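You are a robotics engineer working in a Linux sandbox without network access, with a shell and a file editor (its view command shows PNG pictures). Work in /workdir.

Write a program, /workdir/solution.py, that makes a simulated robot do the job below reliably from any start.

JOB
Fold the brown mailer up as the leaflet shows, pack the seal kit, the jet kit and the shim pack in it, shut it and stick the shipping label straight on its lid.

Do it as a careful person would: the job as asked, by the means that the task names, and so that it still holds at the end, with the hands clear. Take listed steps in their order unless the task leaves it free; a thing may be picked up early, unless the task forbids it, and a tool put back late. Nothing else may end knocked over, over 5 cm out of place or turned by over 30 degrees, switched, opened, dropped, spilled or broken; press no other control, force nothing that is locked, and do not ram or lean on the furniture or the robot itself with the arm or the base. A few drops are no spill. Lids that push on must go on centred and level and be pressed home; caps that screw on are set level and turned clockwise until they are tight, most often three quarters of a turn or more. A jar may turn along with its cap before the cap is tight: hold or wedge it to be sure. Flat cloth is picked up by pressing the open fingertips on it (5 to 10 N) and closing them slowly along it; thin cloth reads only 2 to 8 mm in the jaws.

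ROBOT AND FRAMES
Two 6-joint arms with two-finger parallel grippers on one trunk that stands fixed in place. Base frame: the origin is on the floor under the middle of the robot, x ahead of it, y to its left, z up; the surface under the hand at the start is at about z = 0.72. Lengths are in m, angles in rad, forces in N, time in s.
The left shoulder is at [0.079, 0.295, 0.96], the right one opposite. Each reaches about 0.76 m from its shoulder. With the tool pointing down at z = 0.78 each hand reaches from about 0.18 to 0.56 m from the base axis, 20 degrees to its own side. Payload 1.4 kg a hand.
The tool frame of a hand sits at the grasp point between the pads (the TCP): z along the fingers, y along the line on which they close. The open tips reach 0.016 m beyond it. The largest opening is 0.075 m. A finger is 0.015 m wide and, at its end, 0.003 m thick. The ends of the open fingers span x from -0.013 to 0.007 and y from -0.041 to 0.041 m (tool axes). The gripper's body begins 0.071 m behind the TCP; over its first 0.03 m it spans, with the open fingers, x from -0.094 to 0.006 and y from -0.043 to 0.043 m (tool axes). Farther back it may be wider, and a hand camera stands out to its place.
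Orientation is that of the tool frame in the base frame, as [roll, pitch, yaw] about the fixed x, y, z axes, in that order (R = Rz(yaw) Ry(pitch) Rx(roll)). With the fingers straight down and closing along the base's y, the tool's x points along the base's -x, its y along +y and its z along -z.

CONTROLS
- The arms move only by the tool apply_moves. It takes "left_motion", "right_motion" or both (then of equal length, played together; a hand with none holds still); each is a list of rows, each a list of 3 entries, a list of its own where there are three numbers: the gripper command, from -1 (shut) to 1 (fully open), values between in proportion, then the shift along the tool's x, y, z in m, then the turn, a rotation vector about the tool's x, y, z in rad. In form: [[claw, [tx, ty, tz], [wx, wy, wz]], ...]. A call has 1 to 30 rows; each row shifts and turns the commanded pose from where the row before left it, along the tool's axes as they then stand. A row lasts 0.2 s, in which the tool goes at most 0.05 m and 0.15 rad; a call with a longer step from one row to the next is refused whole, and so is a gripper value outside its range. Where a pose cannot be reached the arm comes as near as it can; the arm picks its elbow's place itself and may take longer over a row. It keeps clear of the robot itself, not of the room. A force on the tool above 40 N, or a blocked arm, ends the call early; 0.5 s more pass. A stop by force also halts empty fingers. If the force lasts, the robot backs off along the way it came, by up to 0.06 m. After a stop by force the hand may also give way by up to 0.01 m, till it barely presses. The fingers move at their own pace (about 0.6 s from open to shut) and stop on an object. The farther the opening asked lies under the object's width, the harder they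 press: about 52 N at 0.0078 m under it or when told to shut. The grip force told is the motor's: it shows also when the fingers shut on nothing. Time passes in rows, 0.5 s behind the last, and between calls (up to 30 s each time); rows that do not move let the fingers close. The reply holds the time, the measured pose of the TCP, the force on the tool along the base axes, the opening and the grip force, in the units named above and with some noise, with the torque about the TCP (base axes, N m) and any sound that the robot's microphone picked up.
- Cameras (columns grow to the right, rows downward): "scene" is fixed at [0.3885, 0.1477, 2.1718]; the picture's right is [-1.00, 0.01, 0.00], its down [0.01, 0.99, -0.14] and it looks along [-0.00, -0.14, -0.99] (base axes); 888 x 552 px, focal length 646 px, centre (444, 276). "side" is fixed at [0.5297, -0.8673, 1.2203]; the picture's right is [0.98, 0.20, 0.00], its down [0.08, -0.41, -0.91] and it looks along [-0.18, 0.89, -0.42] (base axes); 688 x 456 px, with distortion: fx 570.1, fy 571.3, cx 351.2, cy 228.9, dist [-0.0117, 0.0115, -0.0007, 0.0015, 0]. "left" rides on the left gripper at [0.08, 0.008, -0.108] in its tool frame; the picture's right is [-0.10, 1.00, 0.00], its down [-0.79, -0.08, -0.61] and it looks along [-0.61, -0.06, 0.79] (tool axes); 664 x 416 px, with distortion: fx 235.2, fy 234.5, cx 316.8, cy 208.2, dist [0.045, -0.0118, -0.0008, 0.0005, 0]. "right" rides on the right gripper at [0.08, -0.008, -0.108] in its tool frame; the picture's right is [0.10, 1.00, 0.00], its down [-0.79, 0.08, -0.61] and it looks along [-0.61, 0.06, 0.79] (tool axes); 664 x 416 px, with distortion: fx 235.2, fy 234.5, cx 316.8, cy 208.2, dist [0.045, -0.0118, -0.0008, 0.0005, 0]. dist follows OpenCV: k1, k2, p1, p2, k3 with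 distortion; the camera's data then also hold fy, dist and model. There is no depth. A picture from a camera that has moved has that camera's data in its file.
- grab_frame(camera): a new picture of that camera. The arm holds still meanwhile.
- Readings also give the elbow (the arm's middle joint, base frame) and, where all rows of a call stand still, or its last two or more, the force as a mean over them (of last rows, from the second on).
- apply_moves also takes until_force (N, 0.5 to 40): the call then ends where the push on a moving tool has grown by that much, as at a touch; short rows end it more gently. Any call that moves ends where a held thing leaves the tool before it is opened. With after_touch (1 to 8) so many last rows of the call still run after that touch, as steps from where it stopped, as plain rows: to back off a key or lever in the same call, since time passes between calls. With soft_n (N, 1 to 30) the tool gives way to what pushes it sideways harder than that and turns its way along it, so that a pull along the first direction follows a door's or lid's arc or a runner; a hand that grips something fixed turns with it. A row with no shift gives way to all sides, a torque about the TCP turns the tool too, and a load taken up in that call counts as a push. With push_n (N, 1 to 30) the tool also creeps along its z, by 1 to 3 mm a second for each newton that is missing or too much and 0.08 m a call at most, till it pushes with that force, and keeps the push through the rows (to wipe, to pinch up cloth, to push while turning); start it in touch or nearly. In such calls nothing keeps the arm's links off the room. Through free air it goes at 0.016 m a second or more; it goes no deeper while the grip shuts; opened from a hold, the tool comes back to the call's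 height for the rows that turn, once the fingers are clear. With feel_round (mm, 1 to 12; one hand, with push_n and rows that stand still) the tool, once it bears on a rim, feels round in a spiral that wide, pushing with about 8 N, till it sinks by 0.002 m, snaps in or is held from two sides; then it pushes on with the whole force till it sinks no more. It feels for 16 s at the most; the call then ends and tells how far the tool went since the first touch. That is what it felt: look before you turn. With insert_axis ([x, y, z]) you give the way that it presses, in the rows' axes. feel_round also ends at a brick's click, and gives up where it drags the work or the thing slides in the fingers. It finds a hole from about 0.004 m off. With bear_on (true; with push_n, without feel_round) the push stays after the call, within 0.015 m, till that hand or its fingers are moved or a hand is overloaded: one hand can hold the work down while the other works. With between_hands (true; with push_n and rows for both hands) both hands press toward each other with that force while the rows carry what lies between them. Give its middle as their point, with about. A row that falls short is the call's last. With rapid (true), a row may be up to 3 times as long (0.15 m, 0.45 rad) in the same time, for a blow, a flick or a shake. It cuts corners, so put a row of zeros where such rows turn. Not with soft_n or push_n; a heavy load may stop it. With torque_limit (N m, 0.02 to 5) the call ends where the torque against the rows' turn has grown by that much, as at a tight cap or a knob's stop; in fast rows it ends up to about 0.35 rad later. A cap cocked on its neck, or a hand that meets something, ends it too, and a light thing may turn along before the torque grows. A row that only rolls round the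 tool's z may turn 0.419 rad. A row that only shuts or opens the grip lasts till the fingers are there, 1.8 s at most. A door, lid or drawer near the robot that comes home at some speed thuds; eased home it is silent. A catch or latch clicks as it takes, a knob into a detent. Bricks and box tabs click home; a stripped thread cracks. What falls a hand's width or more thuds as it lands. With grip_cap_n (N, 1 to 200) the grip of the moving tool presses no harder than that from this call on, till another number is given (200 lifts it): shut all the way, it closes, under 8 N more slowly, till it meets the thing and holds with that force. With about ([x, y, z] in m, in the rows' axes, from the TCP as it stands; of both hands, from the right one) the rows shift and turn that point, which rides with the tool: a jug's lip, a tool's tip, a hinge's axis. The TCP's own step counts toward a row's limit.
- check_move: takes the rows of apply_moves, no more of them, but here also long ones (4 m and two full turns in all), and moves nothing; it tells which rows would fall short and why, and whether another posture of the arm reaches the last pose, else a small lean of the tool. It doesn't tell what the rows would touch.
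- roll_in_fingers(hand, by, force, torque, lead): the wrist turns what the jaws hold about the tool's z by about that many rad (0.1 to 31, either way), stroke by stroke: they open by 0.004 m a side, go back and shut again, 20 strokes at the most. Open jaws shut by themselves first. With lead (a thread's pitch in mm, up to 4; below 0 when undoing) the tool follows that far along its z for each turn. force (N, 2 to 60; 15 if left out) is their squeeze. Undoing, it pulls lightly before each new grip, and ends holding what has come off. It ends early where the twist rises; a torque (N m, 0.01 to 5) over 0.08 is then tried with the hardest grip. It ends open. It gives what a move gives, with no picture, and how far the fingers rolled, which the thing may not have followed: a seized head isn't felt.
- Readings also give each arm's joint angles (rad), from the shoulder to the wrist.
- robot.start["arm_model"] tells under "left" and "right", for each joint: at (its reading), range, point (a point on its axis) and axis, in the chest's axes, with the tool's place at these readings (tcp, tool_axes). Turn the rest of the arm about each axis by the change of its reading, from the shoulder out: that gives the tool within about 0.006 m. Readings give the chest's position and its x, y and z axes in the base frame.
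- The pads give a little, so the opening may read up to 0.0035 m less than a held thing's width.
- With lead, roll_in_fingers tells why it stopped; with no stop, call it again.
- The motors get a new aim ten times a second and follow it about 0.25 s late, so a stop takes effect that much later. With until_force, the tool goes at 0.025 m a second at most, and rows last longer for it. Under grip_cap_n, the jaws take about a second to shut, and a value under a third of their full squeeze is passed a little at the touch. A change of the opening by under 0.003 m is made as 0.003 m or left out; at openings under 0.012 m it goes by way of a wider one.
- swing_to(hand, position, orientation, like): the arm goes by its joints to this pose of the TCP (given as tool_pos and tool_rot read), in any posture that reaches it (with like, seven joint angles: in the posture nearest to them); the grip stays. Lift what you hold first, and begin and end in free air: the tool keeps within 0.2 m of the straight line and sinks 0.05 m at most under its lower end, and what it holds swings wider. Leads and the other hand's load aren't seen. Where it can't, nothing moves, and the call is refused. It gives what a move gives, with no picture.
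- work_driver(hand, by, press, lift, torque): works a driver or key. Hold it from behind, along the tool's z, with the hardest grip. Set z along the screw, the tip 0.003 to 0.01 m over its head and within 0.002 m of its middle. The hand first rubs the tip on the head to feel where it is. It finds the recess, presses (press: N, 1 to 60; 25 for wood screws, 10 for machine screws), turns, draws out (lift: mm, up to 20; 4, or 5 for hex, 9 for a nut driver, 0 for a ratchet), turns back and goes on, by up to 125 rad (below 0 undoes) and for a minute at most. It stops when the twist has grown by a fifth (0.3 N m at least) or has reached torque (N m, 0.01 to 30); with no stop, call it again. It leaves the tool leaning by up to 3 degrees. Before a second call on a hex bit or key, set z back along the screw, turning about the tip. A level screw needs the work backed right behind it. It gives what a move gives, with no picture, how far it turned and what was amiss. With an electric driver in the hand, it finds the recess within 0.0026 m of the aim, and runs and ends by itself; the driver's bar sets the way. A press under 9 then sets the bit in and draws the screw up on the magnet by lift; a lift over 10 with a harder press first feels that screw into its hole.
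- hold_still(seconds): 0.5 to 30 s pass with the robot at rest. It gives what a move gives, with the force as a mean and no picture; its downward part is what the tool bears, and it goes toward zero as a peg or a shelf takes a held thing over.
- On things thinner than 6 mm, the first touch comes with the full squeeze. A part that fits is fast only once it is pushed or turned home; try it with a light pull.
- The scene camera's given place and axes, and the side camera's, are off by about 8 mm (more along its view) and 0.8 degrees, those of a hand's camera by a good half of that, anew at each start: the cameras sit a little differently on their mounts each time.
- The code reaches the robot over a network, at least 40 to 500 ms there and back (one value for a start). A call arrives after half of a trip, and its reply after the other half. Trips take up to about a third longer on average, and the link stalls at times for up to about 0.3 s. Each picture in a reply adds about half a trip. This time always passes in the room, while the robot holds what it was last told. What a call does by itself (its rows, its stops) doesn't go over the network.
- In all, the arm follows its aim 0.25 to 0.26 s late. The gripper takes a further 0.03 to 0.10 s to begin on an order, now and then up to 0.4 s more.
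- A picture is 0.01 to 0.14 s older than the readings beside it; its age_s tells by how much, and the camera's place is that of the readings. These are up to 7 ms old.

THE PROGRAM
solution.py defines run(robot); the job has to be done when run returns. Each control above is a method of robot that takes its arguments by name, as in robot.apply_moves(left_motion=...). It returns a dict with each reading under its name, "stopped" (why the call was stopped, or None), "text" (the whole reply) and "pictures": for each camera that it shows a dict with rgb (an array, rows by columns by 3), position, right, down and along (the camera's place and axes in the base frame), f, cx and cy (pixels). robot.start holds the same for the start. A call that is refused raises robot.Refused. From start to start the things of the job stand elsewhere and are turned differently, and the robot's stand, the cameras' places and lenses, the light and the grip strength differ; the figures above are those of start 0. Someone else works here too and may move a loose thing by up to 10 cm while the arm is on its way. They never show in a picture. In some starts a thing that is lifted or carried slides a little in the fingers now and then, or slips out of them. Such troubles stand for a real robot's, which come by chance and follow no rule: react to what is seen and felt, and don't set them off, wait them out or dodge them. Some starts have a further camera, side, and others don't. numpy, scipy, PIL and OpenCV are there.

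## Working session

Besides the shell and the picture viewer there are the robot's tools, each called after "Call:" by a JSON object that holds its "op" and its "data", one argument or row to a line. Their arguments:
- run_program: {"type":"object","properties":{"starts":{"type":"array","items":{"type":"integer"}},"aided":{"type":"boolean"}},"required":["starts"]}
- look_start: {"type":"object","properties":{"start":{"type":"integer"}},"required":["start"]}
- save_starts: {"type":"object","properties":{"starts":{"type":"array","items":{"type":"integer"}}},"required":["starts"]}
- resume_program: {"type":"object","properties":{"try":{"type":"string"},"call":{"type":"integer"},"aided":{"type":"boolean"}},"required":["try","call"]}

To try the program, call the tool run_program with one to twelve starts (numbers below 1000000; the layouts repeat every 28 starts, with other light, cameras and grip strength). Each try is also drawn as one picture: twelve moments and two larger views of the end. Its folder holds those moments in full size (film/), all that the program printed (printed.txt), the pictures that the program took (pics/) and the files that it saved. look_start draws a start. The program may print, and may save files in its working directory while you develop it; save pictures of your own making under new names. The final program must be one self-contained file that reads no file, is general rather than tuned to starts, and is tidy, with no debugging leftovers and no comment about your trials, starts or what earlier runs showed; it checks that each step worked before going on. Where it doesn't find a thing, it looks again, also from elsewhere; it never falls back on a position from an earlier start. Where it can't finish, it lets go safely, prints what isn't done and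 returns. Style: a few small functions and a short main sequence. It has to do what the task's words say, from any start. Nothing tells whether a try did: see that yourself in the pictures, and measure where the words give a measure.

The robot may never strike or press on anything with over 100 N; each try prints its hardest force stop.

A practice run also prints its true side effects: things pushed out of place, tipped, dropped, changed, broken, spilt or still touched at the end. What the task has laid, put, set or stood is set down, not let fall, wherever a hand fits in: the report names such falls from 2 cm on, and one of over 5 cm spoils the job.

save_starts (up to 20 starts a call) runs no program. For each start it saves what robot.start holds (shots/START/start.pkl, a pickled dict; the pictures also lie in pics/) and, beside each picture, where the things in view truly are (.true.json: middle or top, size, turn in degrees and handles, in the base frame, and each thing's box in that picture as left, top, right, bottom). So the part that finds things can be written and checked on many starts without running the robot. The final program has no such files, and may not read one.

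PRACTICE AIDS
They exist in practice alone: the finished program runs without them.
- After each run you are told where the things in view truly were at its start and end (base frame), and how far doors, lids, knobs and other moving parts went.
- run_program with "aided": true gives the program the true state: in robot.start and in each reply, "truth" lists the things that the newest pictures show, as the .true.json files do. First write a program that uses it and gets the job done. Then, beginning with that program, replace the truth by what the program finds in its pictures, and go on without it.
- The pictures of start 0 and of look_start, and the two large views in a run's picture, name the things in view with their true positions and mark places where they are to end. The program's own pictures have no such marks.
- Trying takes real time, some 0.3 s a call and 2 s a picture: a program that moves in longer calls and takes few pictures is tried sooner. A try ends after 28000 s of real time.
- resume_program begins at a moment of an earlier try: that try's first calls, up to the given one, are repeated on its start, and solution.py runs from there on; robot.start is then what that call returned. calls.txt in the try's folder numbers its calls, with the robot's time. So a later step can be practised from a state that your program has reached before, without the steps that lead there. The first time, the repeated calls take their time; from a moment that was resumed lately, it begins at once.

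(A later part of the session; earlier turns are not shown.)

Call:
{"op": "run_program", "data": {
  "starts": [1,3,6,8,9,11,12,14,15,16,17,20],
  "aided": true
}}

```text
start 1: the program ran to its end; ended at 892 s after 411 calls; force stops 0; side effects: none; picture: runs/093_start1/film.png
truly, at the start (base frame, m): brown mailer middle [0.358, 0.066, 0.721], turned -83.0 degrees; seal kit middle [0.661, 0.403, 0.74], turned 82.0 degrees; brown mailer inside top [0.361, 0.067, 0.723], turned -83.0 degrees; jet kit middle [0.502, 0.425, 0.74], turned 82.0 degrees; shim pack middle [0.582, 0.414, 0.74], turned 82.0 degrees; shipping label middle [0.553, -0.318, 0.795], turned -59.0 degrees; brown mailer right front ear middle [0.277, -0.072, 0.721], turned to 0.0 degrees (shut 90.0, open 0.0); brown mailer front wall middle [0.261, 0.055, 0.721], turned to 0.0 degrees (shut 90.0, open 0.0); brown mailer right outer wall middle [0.373, -0.072, 0.721], turned to 0.0 degrees (shut 90.0, open 0.0); brown mailer right wall top middle [0.378, -0.111, 0.721], turned to 0.0 degrees (shut 90.0, open 0.0); brown mailer right inner wall middle [0.382, -0.149, 0.721], turned to 0.0 degrees (shut 90.0, open 0.0); brown mailer right back ear middle [0.467, -0.05, 0.721], turned to 0.0 degrees (shut 90.0, open 0.0); brown mailer left front ear middle [0.248, 0.182, 0.721], turned to 0.0 degrees (shut 90.0, open 0.0); brown mailer back wall middle [0.454, 0.077, 0.721], turned to -0.0 degrees (shut 90.0, open 0.0); brown mailer left outer wall middle [0.342, 0.204, 0.721], turned to 0.0 degrees (shut 90.0, open 0.0); brown mailer left wall top middle [0.337, 0.243, 0.721], turned to 0.0 degrees (shut 90.0, open 0.0)
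truly, at the end (base frame, m): brown mailer middle [0.427, 0.001, 0.721], turned -93.0 degrees; seal kit middle [0.419, -0.053, 0.731], turned -2.0 degrees; brown mailer inside top [0.431, 0.001, 0.723], turned -93.0 degrees; jet kit middle [0.422, 0.061, 0.731], turned -3.0 degrees; shim pack middle [0.42, 0.005, 0.731], turned -4.0 degrees; shipping label middle [0.429, -0.019, 0.792], turned -92.0 degrees; brown mailer right wall top middle [0.422, -0.099, 0.793], turned to 84.6 degrees (shut 90.0, open 0.0); brown mailer left wall top middle [0.433, 0.101, 0.793], turned to 76.6 degrees (shut 90.0, open 0.0); brown mailer right front ear middle [0.388, -0.097, 0.756], turned to 89.6 degrees (shut 90.0, open 0.0); brown mailer left front ear middle [0.398, 0.103, 0.756], turned to 89.6 degrees (shut 90.0, open 0.0); brown mailer front wall middle [0.366, 0.004, 0.757], turned to 89.3 degrees (shut 90.0, open 0.0); brown mailer right lid wing middle [0.424, -0.09, 0.764], turned to 91.7 degrees (shut 90.0, open 0.0); brown mailer tuck flap middle [0.369, 0.004, 0.756], turned to 88.5 degrees (shut 90.0, open 0.0); brown mailer lid middle [0.428, 0.001, 0.79], turned to 91.1 degrees (shut 90.0, open 0.0); brown mailer right inner wall middle [0.422, -0.095, 0.758], turned to 94.8 degrees (shut 90.0, open 0.0); brown mailer right outer wall middle [0.422, -0.102, 0.757], turned to 89.6 degrees (shut 90.0, open 0.0)
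truly, parts that move: brown mailer right front ear turns from 90 (shut) to 0 (open) degrees: 0 at the start, -78.9 to 165.7 on the way, 89.6 at the end; brown mailer front wall turns from 90 (shut) to 0 (open) degrees: 0 at the start, 0 to 161.7 on the way, 89.3 at the end; brown mailer right outer wall turns from 90 (shut) to 0 (open) degrees: 0 at the start, -1.4 to 90.4 on the way, 89.6 at the end; brown mailer right wall top turns from 90 (shut) to 0 (open) degrees: 0 at the start, -0.2 to 86.4 on the way, 84.6 at the end; brown mailer right inner wall turns from 90 (shut) to 0 (open) degrees: 0 at the start, 0 to 121.7 on the way, 94.8 at the end; brown mailer right back ear turns from 90 (shut) to 0 (open) degrees: 0 at the start, 0 to 172 on the way, 89.6 at the end; brown mailer left front ear turns from 90 (shut) to 0 (open) degrees: 0 at the start, -78.9 to 165.8 on the way, 89.6 at the end; brown mailer back wall turns from 90 (shut) to 0 (open) degrees: -0 at the start, -0 to 92.2 on the way, 91.1 at the end
done 411 892

start 3: the program ran to its end; ended at 864 s after 395 calls; force stops 0; side effects: post board was pushed out of place; picture: runs/093_start3/film.png
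truly, at the start (base frame, m): brown mailer middle [0.275, -0.105, 0.721], turned -89.0 degrees; seal kit middle [0.385, 0.393, 0.74], turned 178.0 degrees; brown mailer inside top [0.279, -0.105, 0.723], turned -89.0 degrees; jet kit middle [0.379, 0.233, 0.74], turned 178.0 degrees; shim pack middle [0.382, 0.313, 0.74], turned 178.0 degrees; shipping label middle [0.471, -0.33, 0.795], turned -95.0 degrees; brown mailer left inner wall middle [0.271, 0.111, 0.721], turned to 0.0 degrees (shut 90.0, open 0.0); parts order board middle [0.372, 0.314, 0.734], turned 88.0 degrees; brown mailer back wall middle [0.372, -0.103, 0.721], turned to -0.0 degrees (shut 90.0, open 0.0); brown mailer left wall top middle [0.272, 0.073, 0.721], turned to 0.0 degrees (shut 90.0, open 0.0); brown mailer left back ear middle [0.368, 0.025, 0.721], turned to 0.0 degrees (shut 90.0, open 0.0); brown mailer left outer wall middle [0.273, 0.034, 0.721], turned to 0.0 degrees (shut 90.0, open 0.0); brown mailer front wall middle [0.179, -0.107, 0.721], turned to 0.0 degrees (shut 90.0, open 0.0); brown mailer right back ear middle [0.373, -0.23, 0.721], turned to 0.0 degrees (shut 90.0, open 0.0); brown mailer right outer wall middle [0.278, -0.244, 0.721], turned to 0.0 degrees (shut 90.0, open 0.0); brown mailer lid middle [0.468, -0.101, 0.721], turned to -0.0 degrees (shut 90.0, open 0.0)
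truly, at the end (base frame, m): brown mailer middle [0.418, -0.005, 0.721], turned -92.0 degrees; seal kit middle [0.413, -0.059, 0.731], turned 179.0 degrees; brown mailer inside top [0.422, -0.005, 0.723], turned -92.0 degrees; jet kit middle [0.416, 0.054, 0.731], turned 178.0 degrees; shim pack middle [0.411, -0.002, 0.731], turned 178.0 degrees; shipping label middle [0.471, -0.33, 0.795], turned -95.0 degrees; brown mailer front wall middle [0.357, -0.003, 0.757], turned to 89.3 degrees (shut 90.0, open 0.0); brown mailer tuck flap middle [0.36, -0.003, 0.756], turned to 88.1 degrees (shut 90.0, open 0.0); brown mailer lid middle [0.419, -0.005, 0.79], turned to 91.5 degrees (shut 90.0, open 0.0); brown mailer right wall top middle [0.416, -0.105, 0.793], turned to 85.0 degrees (shut 90.0, open 0.0); brown mailer right front ear middle [0.381, -0.104, 0.756], turned to 89.6 degrees (shut 90.0, open 0.0); brown mailer right lid wing middle [0.417, -0.097, 0.764], turned to 89.9 degrees (shut 90.0, open 0.0); brown mailer right inner wall middle [0.416, -0.101, 0.758], turned to 94.4 degrees (shut 90.0, open 0.0); brown mailer left wall top middle [0.421, 0.095, 0.793], turned to 83.7 degrees (shut 90.0, open 0.0); brown mailer right outer wall middle [0.415, -0.108, 0.757], turned to 89.6 degrees (shut 90.0, open 0.0); brown mailer left front ear middle [0.387, 0.096, 0.756], turned to 89.6 degrees (shut 90.0, open 0.0)
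truly, parts that move: brown mailer left inner wall turns from 90 (shut) to 0 (open) degrees: 0 at the start, -0.1 to 114.6 on the way, 95.7 at the end; brown mailer back wall turns from 90 (shut) to 0 (open) degrees: -0 at the start, -0.4 to 92.2 on the way, 90.7 at the end; brown mailer left wall top turns from 90 (shut) to 0 (open) degrees: 0 at the start, -0.3 to 89.4 on the way, 83.7 at the end; brown mailer left back ear turns from 90 (shut) to 0 (open) degrees: 0 at the start, 0 to 172 on the way, 89.6 at the end; brown mailer left outer wall turns from 90 (shut) to 0 (open) degrees: 0 at the start, -0.3 to 90.4 on the way, 89.6 at the end; brown mailer front wall turns from 90 (shut) to 0 (open) degrees: 0 at the start, 0 to 162.1 on the way, 89.3 at the end; brown mailer right back ear turns from 90 (shut) to 0 (open) degrees: 0 at the start, 0 to 172 on the way, 89.6 at the end; brown mailer right outer wall turns from 90 (shut) to 0 (open) degrees: 0 at the start, -2 to 90.4 on the way, 89.6 at the end
FAILED step 17 the label is not in the hand 391 855

start 6: the program ran to its end; ended at 952 s after 448 calls; force stops 1, the hardest at 40 N; side effects: none; picture: runs/093_start6/film.png
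truly, at the start (base frame, m): brown mailer middle [0.364, -0.076, 0.721], turned -72.0 degrees; seal kit middle [0.432, 0.356, 0.74], turned -56.0 degrees; brown mailer inside top [0.367, -0.075, 0.723], turned -72.0 degrees; jet kit middle [0.566, 0.445, 0.74], turned -56.0 degrees; shim pack middle [0.499, 0.401, 0.74], turned -56.0 degrees; shipping label middle [0.505, -0.31, 0.795], turned -103.0 degrees; brown mailer front wall middle [0.272, -0.106, 0.721], turned to 0.0 degrees (shut 90.0, open 0.0); brown mailer back wall middle [0.456, -0.045, 0.721], turned to -0.0 degrees (shut 90.0, open 0.0); brown mailer left front ear middle [0.233, 0.016, 0.721], turned to -0.0 degrees (shut 90.0, open 0.0); brown mailer right front ear middle [0.313, -0.227, 0.721], turned to -0.0 degrees (shut 90.0, open 0.0); brown mailer left outer wall middle [0.32, 0.056, 0.721], turned to 0.0 degrees (shut 90.0, open 0.0); brown mailer right outer wall middle [0.407, -0.208, 0.721], turned to 0.0 degrees (shut 90.0, open 0.0); brown mailer left wall top middle [0.308, 0.093, 0.721], turned to 0.0 degrees (shut 90.0, open 0.0); brown mailer right wall top middle [0.419, -0.245, 0.721], turned to 0.0 degrees (shut 90.0, open 0.0); brown mailer left back ear middle [0.415, 0.075, 0.721], turned to 0.0 degrees (shut 90.0, open 0.0); brown mailer right back ear middle [0.494, -0.167, 0.721], turned to 0.0 degrees (shut 90.0, open 0.0)
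truly, at the end (base frame, m): brown mailer middle [0.418, 0.002, 0.721], turned -93.0 degrees; seal kit middle [0.412, -0.052, 0.731], turned 177.0 degrees; brown mailer inside top [0.422, 0.001, 0.723], turned -93.0 degrees; jet kit middle [0.418, 0.062, 0.731], turned 177.0 degrees; shim pack middle [0.411, 0.006, 0.731], turned 177.0 degrees; shipping label middle [0.419, -0.015, 0.792], turned -92.0 degrees; brown mailer right wall top middle [0.413, -0.099, 0.793], turned to 82.0 degrees (shut 90.0, open 0.0); brown mailer left wall top middle [0.422, 0.102, 0.793], turned to 83.5 degrees (shut 90.0, open 0.0); brown mailer right front ear middle [0.379, -0.097, 0.756], turned to 89.6 degrees (shut 90.0, open 0.0); brown mailer left front ear middle [0.388, 0.103, 0.756], turned to 89.6 degrees (shut 90.0, open 0.0); brown mailer right lid wing middle [0.414, -0.091, 0.764], turned to 89.3 degrees (shut 90.0, open 0.0); brown mailer front wall middle [0.356, 0.004, 0.757], turned to 89.3 degrees (shut 90.0, open 0.0); brown mailer tuck flap middle [0.359, 0.004, 0.756], turned to 88.5 degrees (shut 90.0, open 0.0); brown mailer lid middle [0.418, 0.001, 0.79], turned to 91.1 degrees (shut 90.0, open 0.0); brown mailer right inner wall middle [0.413, -0.095, 0.758], turned to 97.3 degrees (shut 90.0, open 0.0); brown mailer right outer wall middle [0.413, -0.102, 0.757], turned to 89.7 degrees (shut 90.0, open 0.0)
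truly, parts that move: brown mailer front wall turns from 90 (shut) to 0 (open) degrees: 0 at the start, 0 to 161.7 on the way, 89.3 at the end; brown mailer back wall turns from 90 (shut) to 0 (open) degrees: -0 at the start, -0 to 92.2 on the way, 91.1 at the end; brown mailer left front ear turns from 90 (shut) to 0 (open) degrees: -0 at the start, -78.9 to 166 on the way, 89.6 at the end; brown mailer right front ear turns from 90 (shut) to 0 (open) degrees: -0 at the start, -78.9 to 165.7 on the way, 89.6 at the end; brown mailer left outer wall turns from 90 (shut) to 0 (open) degrees: 0 at the start, 0 to 90.4 on the way, 89.7 at the end; brown mailer right outer wall turns from 90 (shut) to 0 (open) degrees: 0 at the start, -2.7 to 90.4 on the way, 89.7 at the end; brown mailer left wall top turns from 90 (shut) to 0 (open) degrees: 0 at the start, 0 to 90.3 on the way, 83.5 at the end; brown mailer right wall top turns from 90 (shut) to 0 (open) degrees: 0 at the start, 0 to 83 on the way, 82 at the end
done 448 952

start 8: the program ran to its end; ended at 975 s after 422 calls; force stops 0; side effects: none; picture: runs/093_start8/film.png
truly, at the start (base frame, m): brown mailer middle [0.299, -0.051, 0.721], turned -68.0 degrees; seal kit middle [0.547, 0.222, 0.74], turned 38.0 degrees; brown mailer inside top [0.303, -0.05, 0.723], turned -68.0 degrees; jet kit middle [0.449, 0.348, 0.74], turned 38.0 degrees; shim pack middle [0.498, 0.285, 0.74], turned 38.0 degrees; shipping label middle [0.458, -0.409, 0.795], turned -65.0 degrees; brown mailer right outer wall middle [0.351, -0.18, 0.721], turned to 0.0 degrees (shut 90.0, open 0.0); brown mailer front wall middle [0.209, -0.087, 0.721], turned to 0.0 degrees (shut 90.0, open 0.0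); brown mailer right front ear middle [0.258, -0.205, 0.721], turned to -0.0 degrees (shut 90.0, open 0.0); brown mailer right wall top middle [0.366, -0.216, 0.721], turned to 0.0 degrees (shut 90.0, open 0.0); brown mailer right back ear middle [0.436, -0.133, 0.721], turned to 0.0 degrees (shut 90.0, open 0.0); brown mailer back wall middle [0.389, -0.014, 0.721], turned to -0.0 degrees (shut 90.0, open 0.0); brown mailer right inner wall middle [0.38, -0.251, 0.721], turned to 0.0 degrees (shut 90.0, open 0.0); brown mailer left outer wall middle [0.247, 0.078, 0.721], turned to 0.0 degrees (shut 90.0, open 0.0); brown mailer left front ear middle [0.162, 0.031, 0.721], turned to -0.0 degrees (shut 90.0, open 0.0); brown mailer right lid wing middle [0.522, -0.088, 0.721], turned to 0.0 degrees (shut 90.0, open 0.0)
truly, at the end (base frame, m): brown mailer middle [0.412, 0.001, 0.721], turned -94.0 degrees; seal kit middle [0.404, -0.052, 0.731], turned -4.0 degrees; brown mailer inside top [0.416, 0.0, 0.723], turned -94.0 degrees; jet kit middle [0.411, 0.063, 0.731], turned -4.0 degrees; shim pack middle [0.404, 0.007, 0.731], turned -4.0 degrees; shipping label middle [0.416, -0.017, 0.792], turned -101.0 degrees; brown mailer right wall top middle [0.406, -0.099, 0.793], turned to 82.2 degrees (shut 90.0, open 0.0); brown mailer left wall top middle [0.419, 0.101, 0.793], turned to 81.2 degrees (shut 90.0, open 0.0); brown mailer right front ear middle [0.371, -0.097, 0.756], turned to 89.6 degrees (shut 90.0, open 0.0); brown mailer left front ear middle [0.385, 0.103, 0.756], turned to 89.6 degrees (shut 90.0, open 0.0); brown mailer right lid wing middle [0.407, -0.092, 0.764], turned to 89.2 degrees (shut 90.0, open 0.0); brown mailer front wall middle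 [0.351, 0.005, 0.757], turned to 89.3 degrees (shut 90.0, open 0.0); brown mailer tuck flap middle [0.354, 0.005, 0.756], turned to 88.5 degrees (shut 90.0, open 0.0); brown mailer right inner wall middle [0.406, -0.096, 0.758], turned to 97.2 degrees (shut 90.0, open 0.0); brown mailer right outer wall middle [0.405, -0.103, 0.757], turned to 89.7 degrees (shut 90.0, open 0.0); brown mailer lid middle [0.413, 0.001, 0.79], turned to 91.1 degrees (shut 90.0, open 0.0)
truly, parts that move: brown mailer right outer wall turns from 90 (shut) to 0 (open) degrees: 0 at the start, -2.4 to 90.4 on the way, 89.7 at the end; brown mailer front wall turns from 90 (shut) to 0 (open) degrees: 0 at the start, 0 to 161.9 on the way, 89.3 at the end; brown mailer right front ear turns from 90 (shut) to 0 (open) degrees: -0 at the start, -78.9 to 166 on the way, 89.6 at the end; brown mailer right wall top turns from 90 (shut) to 0 (open) degrees: 0 at the start, -0.2 to 84.3 on the way, 82.2 at the end; brown mailer right back ear turns from 90 (shut) to 0 (open) degrees: 0 at the start, 0 to 172 on the way, 89.6 at the end; brown mailer back wall turns from 90 (shut) to 0 (open) degrees: -0 at the start, -0.3 to 92.2 on the way, 91.1 at the end; brown mailer right inner wall turns from 90 (shut) to 0 (open) degrees: 0 at the start, 0 to 130.2 on the way, 97.2 at the end; brown mailer left outer wall turns from 90 (shut) to 0 (open) degrees: 0 at the start, -0.5 to 90.4 on the way, 89.7 at the end
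done 422 974

start 9: the program ran to its end; ended at 611 s after 258 calls; force stops 0; side effects: post board was pushed out of place; picture: runs/093_start9/film.png
truly, at the start (base frame, m): brown mailer middle [0.342, -0.149, 0.721], turned -90.0 degrees; seal kit middle [0.459, 0.145, 0.74], turned 15.0 degrees; brown mailer inside top [0.346, -0.149, 0.723], turned -90.0 degrees; jet kit middle [0.418, 0.3, 0.74], turned 15.0 degrees; shim pack middle [0.438, 0.223, 0.74], turned 15.0 degrees; shipping label middle [0.432, -0.39, 0.795], turned -120.0 degrees; brown mailer back wall middle [0.439, -0.149, 0.721], turned to -0.0 degrees (shut 90.0, open 0.0); brown mailer front wall middle [0.245, -0.15, 0.721], turned to 0.0 degrees (shut 90.0, open 0.0); brown mailer left outer wall middle [0.341, -0.01, 0.721], turned to 0.0 degrees (shut 90.0, open 0.0); brown mailer left back ear middle [0.436, -0.021, 0.721], turned to 0.0 degrees (shut 90.0, open 0.0); brown mailer right outer wall middle [0.343, -0.288, 0.721], turned to 0.0 degrees (shut 90.0, open 0.0); brown mailer right back ear middle [0.438, -0.276, 0.721], turned to 0.0 degrees (shut 90.0, open 0.0); brown mailer lid middle [0.534, -0.148, 0.721], turned to -0.0 degrees (shut 90.0, open 0.0); brown mailer left front ear middle [0.245, -0.023, 0.721], turned to -0.0 degrees (shut 90.0, open 0.0); brown mailer left wall top middle [0.34, 0.028, 0.721], turned to 0.0 degrees (shut 90.0, open 0.0); brown mailer right front ear middle [0.247, -0.278, 0.721], turned to -0.0 degrees (shut 90.0, open 0.0)
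truly, at the end (base frame, m): brown mailer middle [0.37, -0.035, 0.721], turned -88.0 degrees; seal kit middle [0.524, 0.214, 0.74], turned 17.0 degrees; brown mailer inside top [0.374, -0.035, 0.723], turned -88.0 degrees; jet kit middle [0.478, 0.368, 0.74], turned 15.0 degrees; shim pack middle [0.499, 0.291, 0.74], turned 15.0 degrees; shipping label middle [0.432, -0.39, 0.795], turned -120.0 degrees; brown mailer left wall top middle [0.365, 0.114, 0.78], turned to 25.3 degrees (shut 90.0, open 0.0); brown mailer left inner wall middle [0.366, 0.085, 0.801], turned to 72.1 degrees (shut 90.0, open 0.0); brown mailer right inner wall middle [0.377, -0.249, 0.733], turned to 19.4 degrees (shut 90.0, open 0.0); label feeder middle [0.465, -0.409, 0.757], turned -120.0 degrees; brown mailer left outer wall middle [0.366, 0.09, 0.749], turned to 50.5 degrees (shut 90.0, open 0.0); brown mailer right wall top middle [0.376, -0.213, 0.722], turned to 0.1 degrees (shut 90.0, open 0.0); brown mailer left back ear middle [0.438, 0.068, 0.764], turned to 87.7 degrees (shut 90.0, open 0.0); brown mailer left front ear middle [0.332, 0.064, 0.756], turned to 89.1 degrees (shut 90.0, open 0.0); brown mailer left lid wing middle [0.532, 0.089, 0.801], turned to 0.1 degrees (shut 90.0, open 0.0); brown mailer right front ear middle [0.338, -0.136, 0.756], turned to 89.9 degrees (shut 90.0, open 0.0)
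truly, parts that move: brown mailer back wall turns from 90 (shut) to 0 (open) degrees: -0 at the start, -0 to 92.2 on the way, 86.2 at the end; brown mailer front wall turns from 90 (shut) to 0 (open) degrees: 0 at the start, 0 to 161.8 on the way, 88.3 at the end; brown mailer left outer wall turns from 90 (shut) to 0 (open) degrees: 0 at the start, -0.2 to 90.4 on the way, 50.5 at the end; brown mailer left back ear turns from 90 (shut) to 0 (open) degrees: 0 at the start, 0 to 172 on the way, 87.7 at the end; brown mailer right outer wall turns from 90 (shut) to 0 (open) degrees: 0 at the start, -2.7 to 1.2 on the way, -0 at the end; brown mailer right back ear turns from 90 (shut) to 0 (open) degrees: 0 at the start, 0 to 172 on the way, 90.3 at the end; brown mailer lid turns from 90 (shut) to 0 (open) degrees: -0 at the start, -1 to 0.1 on the way, -0.9 at the end; brown mailer left front ear turns from 90 (shut) to 0 (open) degrees: -0 at the start, -78.9 to 164.4 on the way, 89.1 at the end
FAILED step 9 the left side has sprung open 254 599

start 11: the program ran to its end; ended at 892 s after 410 calls; force stops 0; side effects: post board was pushed out of place; picture: runs/093_start11/film.png
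truly, at the start (base frame, m): brown mailer middle [0.416, -0.117, 0.721], turned -88.0 degrees; seal kit middle [0.472, 0.39, 0.74], turned -99.0 degrees; brown mailer inside top [0.42, -0.117, 0.723], turned -88.0 degrees; jet kit middle [0.63, 0.364, 0.74], turned -99.0 degrees; shim pack middle [0.551, 0.377, 0.74], turned -99.0 degrees; shipping label middle [0.577, -0.361, 0.795], turned -72.0 degrees; brown mailer front wall middle [0.32, -0.12, 0.721], turned to 0.0 degrees (shut 90.0, open 0.0); brown mailer left front ear middle [0.317, 0.007, 0.721], turned to -0.0 degrees (shut 90.0, open 0.0); brown mailer right front ear middle [0.325, -0.248, 0.721], turned to -0.0 degrees (shut 90.0, open 0.0); brown mailer left outer wall middle [0.412, 0.021, 0.721], turned to 0.0 degrees (shut 90.0, open 0.0); brown mailer left wall top middle [0.411, 0.06, 0.721], turned to 0.0 degrees (shut 90.0, open 0.0); brown mailer right outer wall middle [0.421, -0.256, 0.721], turned to 0.0 degrees (shut 90.0, open 0.0); brown mailer back wall middle [0.513, -0.115, 0.721], turned to -0.0 degrees (shut 90.0, open 0.0); brown mailer left inner wall middle [0.41, 0.099, 0.721], turned to 0.0 degrees (shut 90.0, open 0.0); brown mailer left back ear middle [0.508, 0.013, 0.721], turned to 0.0 degrees (shut 90.0, open 0.0); brown mailer right wall top middle [0.422, -0.295, 0.721], turned to 0.0 degrees (shut 90.0, open 0.0)
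truly, at the end (base frame, m): brown mailer middle [0.405, -0.002, 0.721], turned -96.0 degrees; seal kit middle [0.397, -0.055, 0.731], turned 173.0 degrees; brown mailer inside top [0.409, -0.002, 0.723], turned -96.0 degrees; jet kit middle [0.41, 0.057, 0.731], turned 173.0 degrees; shim pack middle [0.399, 0.003, 0.731], turned 173.0 degrees; shipping label middle [0.4, -0.024, 0.792], turned -105.0 degrees; brown mailer right wall top middle [0.394, -0.101, 0.793], turned to 80.3 degrees (shut 90.0, open 0.0); brown mailer left wall top middle [0.416, 0.098, 0.793], turned to 83.2 degrees (shut 90.0, open 0.0); parts order board middle [0.466, 0.366, 0.734], turned 169.0 degrees; brown mailer right outer wall middle [0.393, -0.105, 0.757], turned to 89.7 degrees (shut 90.0, open 0.0); brown mailer right back ear middle [0.427, -0.105, 0.755], turned to 89.6 degrees (shut 90.0, open 0.0); brown mailer left outer wall middle [0.417, 0.101, 0.757], turned to 89.7 degrees (shut 90.0, open 0.0); brown mailer right lid wing middle [0.396, -0.093, 0.764], turned to 91.6 degrees (shut 90.0, open 0.0); brown mailer right inner wall middle [0.394, -0.098, 0.759], turned to 99.1 degrees (shut 90.0, open 0.0); brown mailer left front ear middle [0.382, 0.102, 0.756], turned to 89.6 degrees (shut 90.0, open 0.0); brown mailer left lid wing middle [0.416, 0.09, 0.764], turned to 90.0 degrees (shut 90.0, open 0.0)
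truly, parts that move: brown mailer front wall turns from 90 (shut) to 0 (open) degrees: 0 at the start, 0 to 161.9 on the way, 89.3 at the end; brown mailer left front ear turns from 90 (shut) to 0 (open) degrees: -0 at the start, -78.9 to 166.9 on the way, 89.6 at the end; brown mailer right front ear turns from 90 (shut) to 0 (open) degrees: -0 at the start, -78.9 to 165.2 on the way, 89.6 at the end; brown mailer left outer wall turns from 90 (shut) to 0 (open) degrees: 0 at the start, -0.1 to 90.4 on the way, 89.7 at the end; brown mailer left wall top turns from 90 (shut) to 0 (open) degrees: 0 at the start, -0.1 to 88.2 on the way, 83.2 at the end; brown mailer right outer wall turns from 90 (shut) to 0 (open) degrees: 0 at the start, -1.8 to 90.4 on the way, 89.7 at the end; brown mailer back wall turns from 90 (shut) to 0 (open) degrees: -0 at the start, -0.1 to 92.2 on the way, 91.1 at the end; brown mailer left inner wall turns from 90 (shut) to 0 (open) degrees: 0 at the start, 0 to 126.4 on the way, 96.2 at the end
FAILED step 17 the label does not lie straight on the lid 406 883

start 12: the program ran to its end; ended at 92 s after 62 calls; force stops 0; side effects: none; picture: runs/093_start12/film.png
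truly, at the start (base frame, m): brown mailer middle [0.47, -0.155, 0.721], turned -124.0 degrees; seal kit middle [0.481, 0.185, 0.74], turned -72.0 degrees; brown mailer inside top [0.473, -0.158, 0.723], turned -124.0 degrees; jet kit middle [0.633, 0.236, 0.74], turned -72.0 degrees; shim pack middle [0.557, 0.21, 0.74], turned -72.0 degrees; shipping label middle [0.614, -0.497, 0.795], turned -56.0 degrees; brown mailer right front ear middle [0.319, -0.209, 0.721], turned to -0.0 degrees (shut 90.0, open 0.0); brown mailer front wall middle [0.389, -0.102, 0.721], turned to 0.0 degrees (shut 90.0, open 0.0); brown mailer right outer wall middle [0.393, -0.271, 0.721], turned to 0.0 degrees (shut 90.0, open 0.0); brown mailer right wall top middle [0.371, -0.303, 0.721], turned to 0.0 degrees (shut 90.0, open 0.0); brown mailer right inner wall middle [0.35, -0.335, 0.721], turned to 0.0 degrees (shut 90.0, open 0.0); brown mailer right back ear middle [0.479, -0.315, 0.721], turned to 0.0 degrees (shut 90.0, open 0.0); brown mailer left front ear middle [0.461, 0.004, 0.721], turned to -0.0 degrees (shut 90.0, open 0.0); brown mailer back wall middle [0.551, -0.209, 0.721], turned to -0.0 degrees (shut 90.0, open 0.0); brown mailer left outer wall middle [0.547, -0.04, 0.721], turned to 0.0 degrees (shut 90.0, open 0.0); brown mailer left wall top middle [0.568, -0.007, 0.721], turned to 0.0 degrees (shut 90.0, open 0.0)
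truly, at the end (base frame, m): brown mailer middle [0.47, -0.155, 0.721], turned -124.0 degrees; seal kit middle [0.481, 0.185, 0.74], turned -72.0 degrees; brown mailer inside top [0.473, -0.158, 0.723], turned -124.0 degrees; jet kit middle [0.633, 0.236, 0.74], turned -72.0 degrees; shim pack middle [0.557, 0.21, 0.74], turned -72.0 degrees; shipping label middle [0.614, -0.497, 0.795], turned -56.0 degrees; brown mailer right front ear middle [0.319, -0.209, 0.721], turned to -0.0 degrees (shut 90.0, open 0.0); brown mailer front wall middle [0.389, -0.102, 0.721], turned to 0.0 degrees (shut 90.0, open 0.0); brown mailer right outer wall middle [0.393, -0.271, 0.721], turned to 0.0 degrees (shut 90.0, open 0.0); brown mailer right wall top middle [0.371, -0.303, 0.721], turned to 0.0 degrees (shut 90.0, open 0.0); brown mailer right inner wall middle [0.35, -0.335, 0.721], turned to 0.0 degrees (shut 90.0, open 0.0); brown mailer left front ear middle [0.461, 0.004, 0.721], turned to -0.0 degrees (shut 90.0, open 0.0); brown mailer right back ear middle [0.479, -0.315, 0.721], turned to 0.0 degrees (shut 90.0, open 0.0)
truly, parts that move: brown mailer right front ear turns from 90 (shut) to 0 (open) degrees: -0 at the start, -0 to -0 on the way, -0 at the end; brown mailer front wall turns from 90 (shut) to 0 (open) degrees: 0 at the start, 0 to 0 on the way, 0 at the end; brown mailer right outer wall turns from 90 (shut) to 0 (open) degrees: 0 at the start, 0 to 0 on the way, 0 at the end; brown mailer right wall top turns from 90 (shut) to 0 (open) degrees: 0 at the start, 0 to 0 on the way, 0 at the end; brown mailer right inner wall turns from 90 (shut) to 0 (open) degrees: 0 at the start, 0 to 0 on the way, 0 at the end; brown mailer right back ear turns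 from 90 (shut) to 0 (open) degrees: 0 at the start, 0 to 0 on the way, 0 at the end; brown mailer left front ear turns from 90 (shut) to 0 (open) degrees: -0 at the start, -0 to -0 on the way, -0 at the end; brown mailer back wall turns from 90 (shut) to 0 (open) degrees: -0 at the start, -0 to -0 on the way, -0 at the end
FAILED step 1 the board does not move 58 84

start 14: the program ran to its end; ended at 1125 s after 480 calls; force stops 1, the hardest at 40 N; side effects: none; picture: runs/093_start14/film.png
truly, at the start (base frame, m): brown mailer middle [0.429, -0.155, 0.721], turned -93.0 degrees; seal kit middle [0.581, 0.268, 0.74], turned -161.0 degrees; brown mailer inside top [0.433, -0.156, 0.723], turned -93.0 degrees; jet kit middle [0.633, 0.117, 0.74], turned -161.0 degrees; shim pack middle [0.607, 0.192, 0.74], turned -161.0 degrees; shipping label middle [0.54, -0.449, 0.795], turned -112.0 degrees; brown mailer front wall middle [0.333, -0.15, 0.721], turned to 0.0 degrees (shut 90.0, open 0.0); brown mailer right front ear middle [0.327, -0.278, 0.721], turned to -0.0 degrees (shut 90.0, open 0.0); brown mailer right outer wall middle [0.421, -0.294, 0.721], turned to 0.0 degrees (shut 90.0, open 0.0); brown mailer left front ear middle [0.341, -0.023, 0.721], turned to -0.0 degrees (shut 90.0, open 0.0); brown mailer back wall middle [0.526, -0.161, 0.721], turned to -0.0 degrees (shut 90.0, open 0.0); brown mailer left outer wall middle [0.437, -0.017, 0.721], turned to 0.0 degrees (shut 90.0, open 0.0); brown mailer right wall top middle [0.419, -0.333, 0.721], turned to 0.0 degrees (shut 90.0, open 0.0); brown mailer right back ear middle [0.518, -0.288, 0.721], turned to 0.0 degrees (shut 90.0, open 0.0); brown mailer left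 wall top middle [0.439, 0.022, 0.721], turned to 0.0 degrees (shut 90.0, open 0.0); brown mailer right inner wall middle [0.417, -0.371, 0.721], turned to 0.0 degrees (shut 90.0, open 0.0)
truly, at the end (base frame, m): brown mailer middle [0.432, -0.006, 0.721], turned -93.0 degrees; seal kit middle [0.426, -0.061, 0.731], turned 176.0 degrees; brown mailer inside top [0.436, -0.006, 0.723], turned -93.0 degrees; jet kit middle [0.437, 0.053, 0.731], turned 176.0 degrees; shim pack middle [0.429, -0.003, 0.731], turned 176.0 degrees; shipping label middle [0.434, -0.021, 0.792], turned -95.0 degrees; brown mailer right wall top middle [0.427, -0.106, 0.793], turned to 89.9 degrees (shut 90.0, open 0.0); brown mailer left wall top middle [0.438, 0.094, 0.793], turned to 86.9 degrees (shut 90.0, open 0.0); brown mailer right front ear middle [0.393, -0.104, 0.756], turned to 89.5 degrees (shut 90.0, open 0.0); brown mailer left front ear middle [0.404, 0.096, 0.756], turned to 89.5 degrees (shut 90.0, open 0.0); brown mailer right lid wing middle [0.428, -0.097, 0.764], turned to 92.2 degrees (shut 90.0, open 0.0); brown mailer front wall middle [0.371, -0.003, 0.757], turned to 89.3 degrees (shut 90.0, open 0.0); brown mailer lid middle [0.433, -0.006, 0.79], turned to 91.1 degrees (shut 90.0, open 0.0); brown mailer tuck flap middle [0.374, -0.003, 0.756], turned to 88.5 degrees (shut 90.0, open 0.0); brown mailer right outer wall middle [0.427, -0.109, 0.757], turned to 89.6 degrees (shut 90.0, open 0.0); brown mailer right inner wall middle [0.427, -0.102, 0.758], turned to 89.5 degrees (shut 90.0, open 0.0)
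truly, parts that move: brown mailer front wall turns from 90 (shut) to 0 (open) degrees: 0 at the start, -0.1 to 161.6 on the way, 89.3 at the end; brown mailer right front ear turns from 90 (shut) to 0 (open) degrees: -0 at the start, -78.9 to 166.3 on the way, 89.5 at the end; brown mailer right outer wall turns from 90 (shut) to 0 (open) degrees: 0 at the start, -2.6 to 90.4 on the way, 89.6 at the end; brown mailer left front ear turns from 90 (shut) to 0 (open) degrees: -0 at the start, -78.9 to 166.2 on the way, 89.5 at the end; brown mailer back wall turns from 90 (shut) to 0 (open) degrees: -0 at the start, -0.1 to 92.2 on the way, 91.1 at the end; brown mailer left outer wall turns from 90 (shut) to 0 (open) degrees: 0 at the start, -0.5 to 90.4 on the way, 89.6 at the end; brown mailer right wall top turns from 90 (shut) to 0 (open) degrees: 0 at the start, 0 to 90.9 on the way, 89.9 at the end; brown mailer right back ear turns from 90 (shut) to 0 (open) degrees: 0 at the start, 0 to 172 on the way, 89.6 at the end
done 480 1125

start 15: the program ran to its end; ended at 1053 s after 412 calls; force stops 0; side effects: none; picture: runs/093_start15/film.png
truly, at the start (base frame, m): brown mailer middle [0.35, -0.041, 0.721], turned -70.0 degrees; seal kit middle [0.502, 0.289, 0.74], turned 39.0 degrees; brown mailer inside top [0.354, -0.04, 0.723], turned -70.0 degrees; jet kit middle [0.401, 0.413, 0.74], turned 39.0 degrees; shim pack middle [0.451, 0.351, 0.74], turned 39.0 degrees; shipping label middle [0.509, -0.305, 0.795], turned -96.0 degrees; brown mailer front wall middle [0.259, -0.075, 0.721], turned to 0.0 degrees (shut 90.0, open 0.0); brown mailer right front ear middle [0.304, -0.194, 0.721], turned to -0.0 degrees (shut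 90.0, open 0.0); parts order board middle [0.459, 0.357, 0.734], turned -51.0 degrees; brown mailer right outer wall middle [0.398, -0.172, 0.721], turned to 0.0 degrees (shut 90.0, open 0.0); brown mailer back wall middle [0.442, -0.008, 0.721], turned to -0.0 degrees (shut 90.0, open 0.0); brown mailer right wall top middle [0.411, -0.208, 0.721], turned to 0.0 degrees (shut 90.0, open 0.0); brown mailer left inner wall middle [0.276, 0.162, 0.721], turned to 0.0 degrees (shut 90.0, open 0.0); brown mailer left back ear middle [0.396, 0.111, 0.721], turned to 0.0 degrees (shut 90.0, open 0.0); brown mailer left front ear middle [0.217, 0.046, 0.721], turned to -0.0 degrees (shut 90.0, open 0.0); brown mailer right back ear middle [0.484, -0.128, 0.721], turned to 0.0 degrees (shut 90.0, open 0.0)
truly, at the end (base frame, m): brown mailer middle [0.409, 0.004, 0.721], turned -94.0 degrees; seal kit middle [0.401, -0.052, 0.731], turned -4.0 degrees; brown mailer inside top [0.413, 0.004, 0.723], turned -94.0 degrees; jet kit middle [0.404, 0.062, 0.731], turned -5.0 degrees; shim pack middle [0.399, 0.007, 0.731], turned -4.0 degrees; shipping label middle [0.409, -0.012, 0.792], turned -94.0 degrees; brown mailer right wall top middle [0.403, -0.096, 0.793], turned to 89.2 degrees (shut 90.0, open 0.0); brown mailer left wall top middle [0.416, 0.104, 0.793], turned to 88.4 degrees (shut 90.0, open 0.0); brown mailer right front ear middle [0.369, -0.094, 0.756], turned to 89.6 degrees (shut 90.0, open 0.0); brown mailer left front ear middle [0.382, 0.106, 0.756], turned to 89.6 degrees (shut 90.0, open 0.0); brown mailer right lid wing middle [0.405, -0.087, 0.764], turned to 91.2 degrees (shut 90.0, open 0.0); brown mailer front wall middle [0.348, 0.008, 0.757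], turned to 89.3 degrees (shut 90.0, open 0.0); brown mailer tuck flap middle [0.351, 0.008, 0.756], turned to 88.5 degrees (shut 90.0, open 0.0); brown mailer right outer wall middle [0.403, -0.099, 0.757], turned to 89.6 degrees (shut 90.0, open 0.0); brown mailer right inner wall middle [0.403, -0.092, 0.758], turned to 90.3 degrees (shut 90.0, open 0.0); brown mailer lid middle [0.41, 0.004, 0.79], turned to 91.2 degrees (shut 90.0, open 0.0)
truly, parts that move: brown mailer front wall turns from 90 (shut) to 0 (open) degrees: 0 at the start, 0 to 162 on the way, 89.3 at the end; brown mailer right front ear turns from 90 (shut) to 0 (open) degrees: -0 at the start, -78.9 to 166.4 on the way, 89.6 at the end; brown mailer right outer wall turns from 90 (shut) to 0 (open) degrees: 0 at the start, -2.4 to 90.4 on the way, 89.6 at the end; brown mailer back wall turns from 90 (shut) to 0 (open) degrees: -0 at the start, -0 to 92.2 on the way, 91.1 at the end; brown mailer right wall top turns from 90 (shut) to 0 (open) degrees: 0 at the start, 0 to 89.9 on the way, 89.2 at the end; brown mailer left inner wall turns from 90 (shut) to 0 (open) degrees: 0 at the start, 0 to 111.5 on the way, 91.1 at the end; brown mailer left back ear turns from 90 (shut) to 0 (open) degrees: 0 at the start, 0 to 172 on the way, 89.6 at the end; brown mailer left front ear turns from 90 (shut) to 0 (open) degrees: -0 at the start, -78.9 to 165.8 on the way, 89.6 at the end
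done 412 1053

start 16: the program ran to its end; ended at 957 s after 455 calls; force stops 0; side effects: none; picture: runs/093_start16/film.png
truly, at the start (base frame, m): brown mailer middle [0.309, -0.207, 0.721], turned -84.0 degrees; seal kit middle [0.447, 0.11, 0.74], turned 67.0 degrees; brown mailer inside top [0.313, -0.206, 0.723], turned -84.0 degrees; jet kit middle [0.299, 0.172, 0.74], turned 67.0 degrees; shim pack middle [0.373, 0.141, 0.74], turned 67.0 degrees; shipping label middle [0.429, -0.409, 0.795], turned -115.0 degrees; brown mailer left inner wall middle [0.285, 0.008, 0.721], turned to 0.0 degrees (shut 90.0, open 0.0); parts order board middle [0.377, 0.15, 0.734], turned -23.0 degrees; brown mailer left wall top middle [0.289, -0.03, 0.721], turned to 0.0 degrees (shut 90.0, open 0.0); brown mailer left outer wall middle [0.293, -0.069, 0.721], turned to 0.0 degrees (shut 90.0, open 0.0); brown mailer left back ear middle [0.39, -0.069, 0.721], turned to 0.0 degrees (shut 90.0, open 0.0); brown mailer left front ear middle [0.2, -0.091, 0.721], turned to -0.0 degrees (shut 90.0, open 0.0); brown mailer left lid wing middle [0.487, -0.067, 0.721], turned to 0.0 degrees (shut 90.0, open 0.0); brown mailer back wall middle [0.405, -0.196, 0.721], turned to -0.0 degrees (shut 90.0, open 0.0); brown mailer front wall middle [0.213, -0.217, 0.721], turned to 0.0 degrees (shut 90.0, open 0.0); brown mailer right outer wall middle [0.324, -0.345, 0.721], turned to 0.0 degrees (shut 90.0, open 0.0)
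truly, at the end (base frame, m): brown mailer middle [0.428, -0.095, 0.721], turned -92.0 degrees; seal kit middle [0.421, -0.149, 0.731], turned -2.0 degrees; brown mailer inside top [0.432, -0.095, 0.723], turned -92.0 degrees; jet kit middle [0.424, -0.036, 0.731], turned -2.0 degrees; shim pack middle [0.42, -0.092, 0.731], turned -3.0 degrees; shipping label middle [0.429, -0.111, 0.792], turned -92.0 degrees; brown mailer front wall middle [0.366, -0.093, 0.757], turned to 89.4 degrees (shut 90.0, open 0.0); brown mailer tuck flap middle [0.369, -0.093, 0.756], turned to 88.1 degrees (shut 90.0, open 0.0); brown mailer lid middle [0.429, -0.095, 0.79], turned to 91.5 degrees (shut 90.0, open 0.0); brown mailer right wall top middle [0.425, -0.195, 0.793], turned to 84.8 degrees (shut 90.0, open 0.0); brown mailer right front ear middle [0.391, -0.194, 0.756], turned to 89.6 degrees (shut 90.0, open 0.0); brown mailer left wall top middle [0.431, 0.005, 0.793], turned to 76.3 degrees (shut 90.0, open 0.0); brown mailer right lid wing middle [0.427, -0.187, 0.764], turned to 90.4 degrees (shut 90.0, open 0.0); brown mailer left front ear middle [0.397, 0.006, 0.756], turned to 89.6 degrees (shut 90.0, open 0.0); brown mailer right inner wall middle [0.425, -0.192, 0.758], turned to 94.6 degrees (shut 90.0, open 0.0); parts order board middle [0.38, 0.155, 0.734], turned -21.0 degrees
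truly, parts that move: brown mailer left inner wall turns from 90 (shut) to 0 (open) degrees: 0 at the start, 0 to 121.4 on the way, 102.9 at the end; brown mailer left wall top turns from 90 (shut) to 0 (open) degrees: 0 at the start, -0.3 to 84.3 on the way, 76.3 at the end; brown mailer left outer wall turns from 90 (shut) to 0 (open) degrees: 0 at the start, -0.1 to 90.4 on the way, 89.8 at the end; brown mailer left back ear turns from 90 (shut) to 0 (open) degrees: 0 at the start, 0 to 172 on the way, 89.6 at the end; brown mailer left front ear turns from 90 (shut) to 0 (open) degrees: -0 at the start, -78.9 to 166.8 on the way, 89.6 at the end; brown mailer left lid wing turns from 90 (shut) to 0 (open) degrees: 0 at the start, 0 to 152.2 on the way, 89.3 at the end; brown mailer back wall turns from 90 (shut) to 0 (open) degrees: -0 at the start, -0 to 92.2 on the way, 91.1 at the end; brown mailer front wall turns from 90 (shut) to 0 (open) degrees: 0 at the start, 0 to 162 on the way, 89.4 at the end
done 455 957

start 17: the program ran to its end; ended at 1003 s after 450 calls; force stops 0; side effects: none; picture: runs/093_start17/film.png
truly, at the start (base frame, m): brown mailer middle [0.256, -0.08, 0.721], turned -77.0 degrees; seal kit middle [0.509, 0.185, 0.74], turned 12.0 degrees; brown mailer inside top [0.26, -0.079, 0.723], turned -77.0 degrees; jet kit middle [0.475, 0.341, 0.74], turned 12.0 degrees; shim pack middle [0.492, 0.263, 0.74], turned 12.0 degrees; shipping label middle [0.366, -0.351, 0.795], turned -120.0 degrees; brown mailer right back ear middle [0.378, -0.182, 0.721], turned to 0.0 degrees (shut 90.0, open 0.0); brown mailer back wall middle [0.351, -0.058, 0.721], turned to -0.0 degrees (shut 90.0, open 0.0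); brown mailer right lid wing middle [0.471, -0.152, 0.721], turned to 0.0 degrees (shut 90.0, open 0.0); brown mailer right outer wall middle [0.288, -0.215, 0.721], turned to 0.0 degrees (shut 90.0, open 0.0); brown mailer lid middle [0.443, -0.036, 0.721], turned to -0.0 degrees (shut 90.0, open 0.0); brown mailer right wall top middle [0.297, -0.253, 0.721], turned to 0.0 degrees (shut 90.0, open 0.0); parts order board middle [0.502, 0.265, 0.734], turned -78.0 degrees; brown mailer left lid wing middle [0.417, 0.079, 0.721], turned to 0.0 degrees (shut 90.0, open 0.0); brown mailer right inner wall middle [0.305, -0.291, 0.721], turned to 0.0 degrees (shut 90.0, open 0.0); brown mailer left back ear middle [0.32, 0.066, 0.721], turned to 0.0 degrees (shut 90.0, open 0.0)
truly, at the end (base frame, m): brown mailer middle [0.433, 0.0, 0.721], turned -93.0 degrees; seal kit middle [0.429, -0.056, 0.731], turned -4.0 degrees; brown mailer inside top [0.437, 0.0, 0.723], turned -93.0 degrees; jet kit middle [0.432, 0.061, 0.731], turned -4.0 degrees; shim pack middle [0.428, 0.005, 0.731], turned -4.0 degrees; shipping label middle [0.431, -0.014, 0.792], turned -93.0 degrees; brown mailer right wall top middle [0.427, -0.1, 0.793], turned to 88.2 degrees (shut 90.0, open 0.0); brown mailer left wall top middle [0.438, 0.1, 0.794], turned to 73.7 degrees (shut 90.0, open 0.0); brown mailer right front ear middle [0.393, -0.098, 0.756], turned to 89.6 degrees (shut 90.0, open 0.0); brown mailer left front ear middle [0.404, 0.102, 0.756], turned to 89.6 degrees (shut 90.0, open 0.0); brown mailer right lid wing middle [0.429, -0.091, 0.764], turned to 91.2 degrees (shut 90.0, open 0.0); brown mailer front wall middle [0.371, 0.003, 0.757], turned to 89.3 degrees (shut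 90.0, open 0.0); brown mailer tuck flap middle [0.374, 0.003, 0.756], turned to 88.5 degrees (shut 90.0, open 0.0); brown mailer right outer wall middle [0.427, -0.103, 0.757], turned to 89.6 degrees (shut 90.0, open 0.0); brown mailer right inner wall middle [0.427, -0.096, 0.758], turned to 91.2 degrees (shut 90.0, open 0.0); brown mailer lid middle [0.433, 0.0, 0.79], turned to 91.1 degrees (shut 90.0, open 0.0)
truly, parts that move: brown mailer right back ear turns from 90 (shut) to 0 (open) degrees: 0 at the start, 0 to 172 on the way, 89.6 at the end; brown mailer back wall turns from 90 (shut) to 0 (open) degrees: -0 at the start, -0 to 92.2 on the way, 91.1 at the end; brown mailer right lid wing turns from 90 (shut) to 0 (open) degrees: 0 at the start, 0 to 155.3 on the way, 91.2 at the end; brown mailer right outer wall turns from 90 (shut) to 0 (open) degrees: 0 at the start, -1.9 to 90.4 on the way, 89.6 at the end; brown mailer lid turns from 90 (shut) to 0 (open) degrees: -0 at the start, -1.1 to 91.5 on the way, 91.1 at the end; brown mailer right wall top turns from 90 (shut) to 0 (open) degrees: 0 at the start, -0.2 to 90.3 on the way, 88.2 at the end; brown mailer left lid wing turns from 90 (shut) to 0 (open) degrees: 0 at the start, 0 to 152.3 on the way, 89.3 at the end; brown mailer right inner wall turns from 90 (shut) to 0 (open) degrees: 0 at the start, 0 to 130.7 on the way, 91.2 at the end
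done 450 1002

start 20: the program ran to its end; ended at 938 s after 434 calls; force stops 0; side effects: none; picture: runs/093_start20/film.png
truly, at the start (base frame, m): brown mailer middle [0.307, -0.126, 0.721], turned -91.0 degrees; seal kit middle [0.515, 0.381, 0.74], turned 171.0 degrees; brown mailer inside top [0.311, -0.126, 0.723], turned -91.0 degrees; jet kit middle [0.489, 0.224, 0.74], turned 171.0 degrees; shim pack middle [0.502, 0.303, 0.74], turned 171.0 degrees; shipping label middle [0.499, -0.444, 0.795], turned -72.0 degrees; brown mailer back wall middle [0.404, -0.129, 0.721], turned to -0.0 degrees (shut 90.0, open 0.0); brown mailer front wall middle [0.21, -0.124, 0.721], turned to 0.0 degrees (shut 90.0, open 0.0); brown mailer left outer wall middle [0.311, 0.013, 0.721], turned to 0.0 degrees (shut 90.0, open 0.0); brown mailer left back ear middle [0.406, -0.001, 0.721], turned to 0.0 degrees (shut 90.0, open 0.0); brown mailer left front ear middle [0.215, 0.004, 0.721], turned to 0.0 degrees (shut 90.0, open 0.0); brown mailer left wall top middle [0.311, 0.052, 0.721], turned to 0.0 degrees (shut 90.0, open 0.0); brown mailer right outer wall middle [0.304, -0.265, 0.721], turned to 0.0 degrees (shut 90.0, open 0.0); brown mailer right back ear middle [0.4, -0.256, 0.721], turned to 0.0 degrees (shut 90.0, open 0.0); brown mailer right front ear middle [0.208, -0.251, 0.721], turned to 0.0 degrees (shut 90.0, open 0.0); brown mailer lid middle [0.499, -0.131, 0.721], turned to -0.0 degrees (shut 90.0, open 0.0)
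truly, at the end (base frame, m): brown mailer middle [0.404, 0.001, 0.721], turned -94.0 degrees; seal kit middle [0.395, -0.052, 0.731], turned 177.0 degrees; brown mailer inside top [0.408, 0.001, 0.723], turned -94.0 degrees; jet kit middle [0.405, 0.06, 0.731], turned 175.0 degrees; shim pack middle [0.398, 0.005, 0.731], turned 177.0 degrees; shipping label middle [0.406, -0.02, 0.792], turned -98.0 degrees; brown mailer right wall top middle [0.397, -0.099, 0.793], turned to 84.4 degrees (shut 90.0, open 0.0); brown mailer left wall top middle [0.411, 0.101, 0.793], turned to 79.0 degrees (shut 90.0, open 0.0); brown mailer right front ear middle [0.363, -0.096, 0.756], turned to 89.6 degrees (shut 90.0, open 0.0); brown mailer left front ear middle [0.376, 0.104, 0.756], turned to 89.6 degrees (shut 90.0, open 0.0); brown mailer right lid wing middle [0.399, -0.09, 0.764], turned to 90.8 degrees (shut 90.0, open 0.0); brown mailer front wall middle [0.342, 0.006, 0.757], turned to 89.3 degrees (shut 90.0, open 0.0); brown mailer right inner wall middle [0.397, -0.095, 0.758], turned to 95.0 degrees (shut 90.0, open 0.0); brown mailer right outer wall middle [0.397, -0.102, 0.757], turned to 89.6 degrees (shut 90.0, open 0.0); brown mailer tuck flap middle [0.345, 0.005, 0.756], turned to 88.5 degrees (shut 90.0, open 0.0); brown mailer lid middle [0.404, 0.001, 0.79], turned to 91.1 degrees (shut 90.0, open 0.0)
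truly, parts that move: brown mailer back wall turns from 90 (shut) to 0 (open) degrees: -0 at the start, -0 to 92.2 on the way, 91.1 at the end; brown mailer front wall turns from 90 (shut) to 0 (open) degrees: 0 at the start, 0 to 161.8 on the way, 89.3 at the end; brown mailer left outer wall turns from 90 (shut) to 0 (open) degrees: 0 at the start, -0.8 to 90.4 on the way, 89.7 at the end; brown mailer left back ear turns from 90 (shut) to 0 (open) degrees: 0 at the start, 0 to 172 on the way, 89.6 at the end; brown mailer left front ear turns from 90 (shut) to 0 (open) degrees: 0 at the start, -78.9 to 165.6 on the way, 89.6 at the end; brown mailer left wall top turns from 90 (shut) to 0 (open) degrees: 0 at the start, -0.3 to 84 on the way, 79 at the end; brown mailer right outer wall turns from 90 (shut) to 0 (open) degrees: 0 at the start, -1.9 to 90.4 on the way, 89.6 at the end; brown mailer right back ear turns from 90 (shut) to 0 (open) degrees: 0 at the start, 0 to 172 on the way, 89.6 at the end
done 434 938
```

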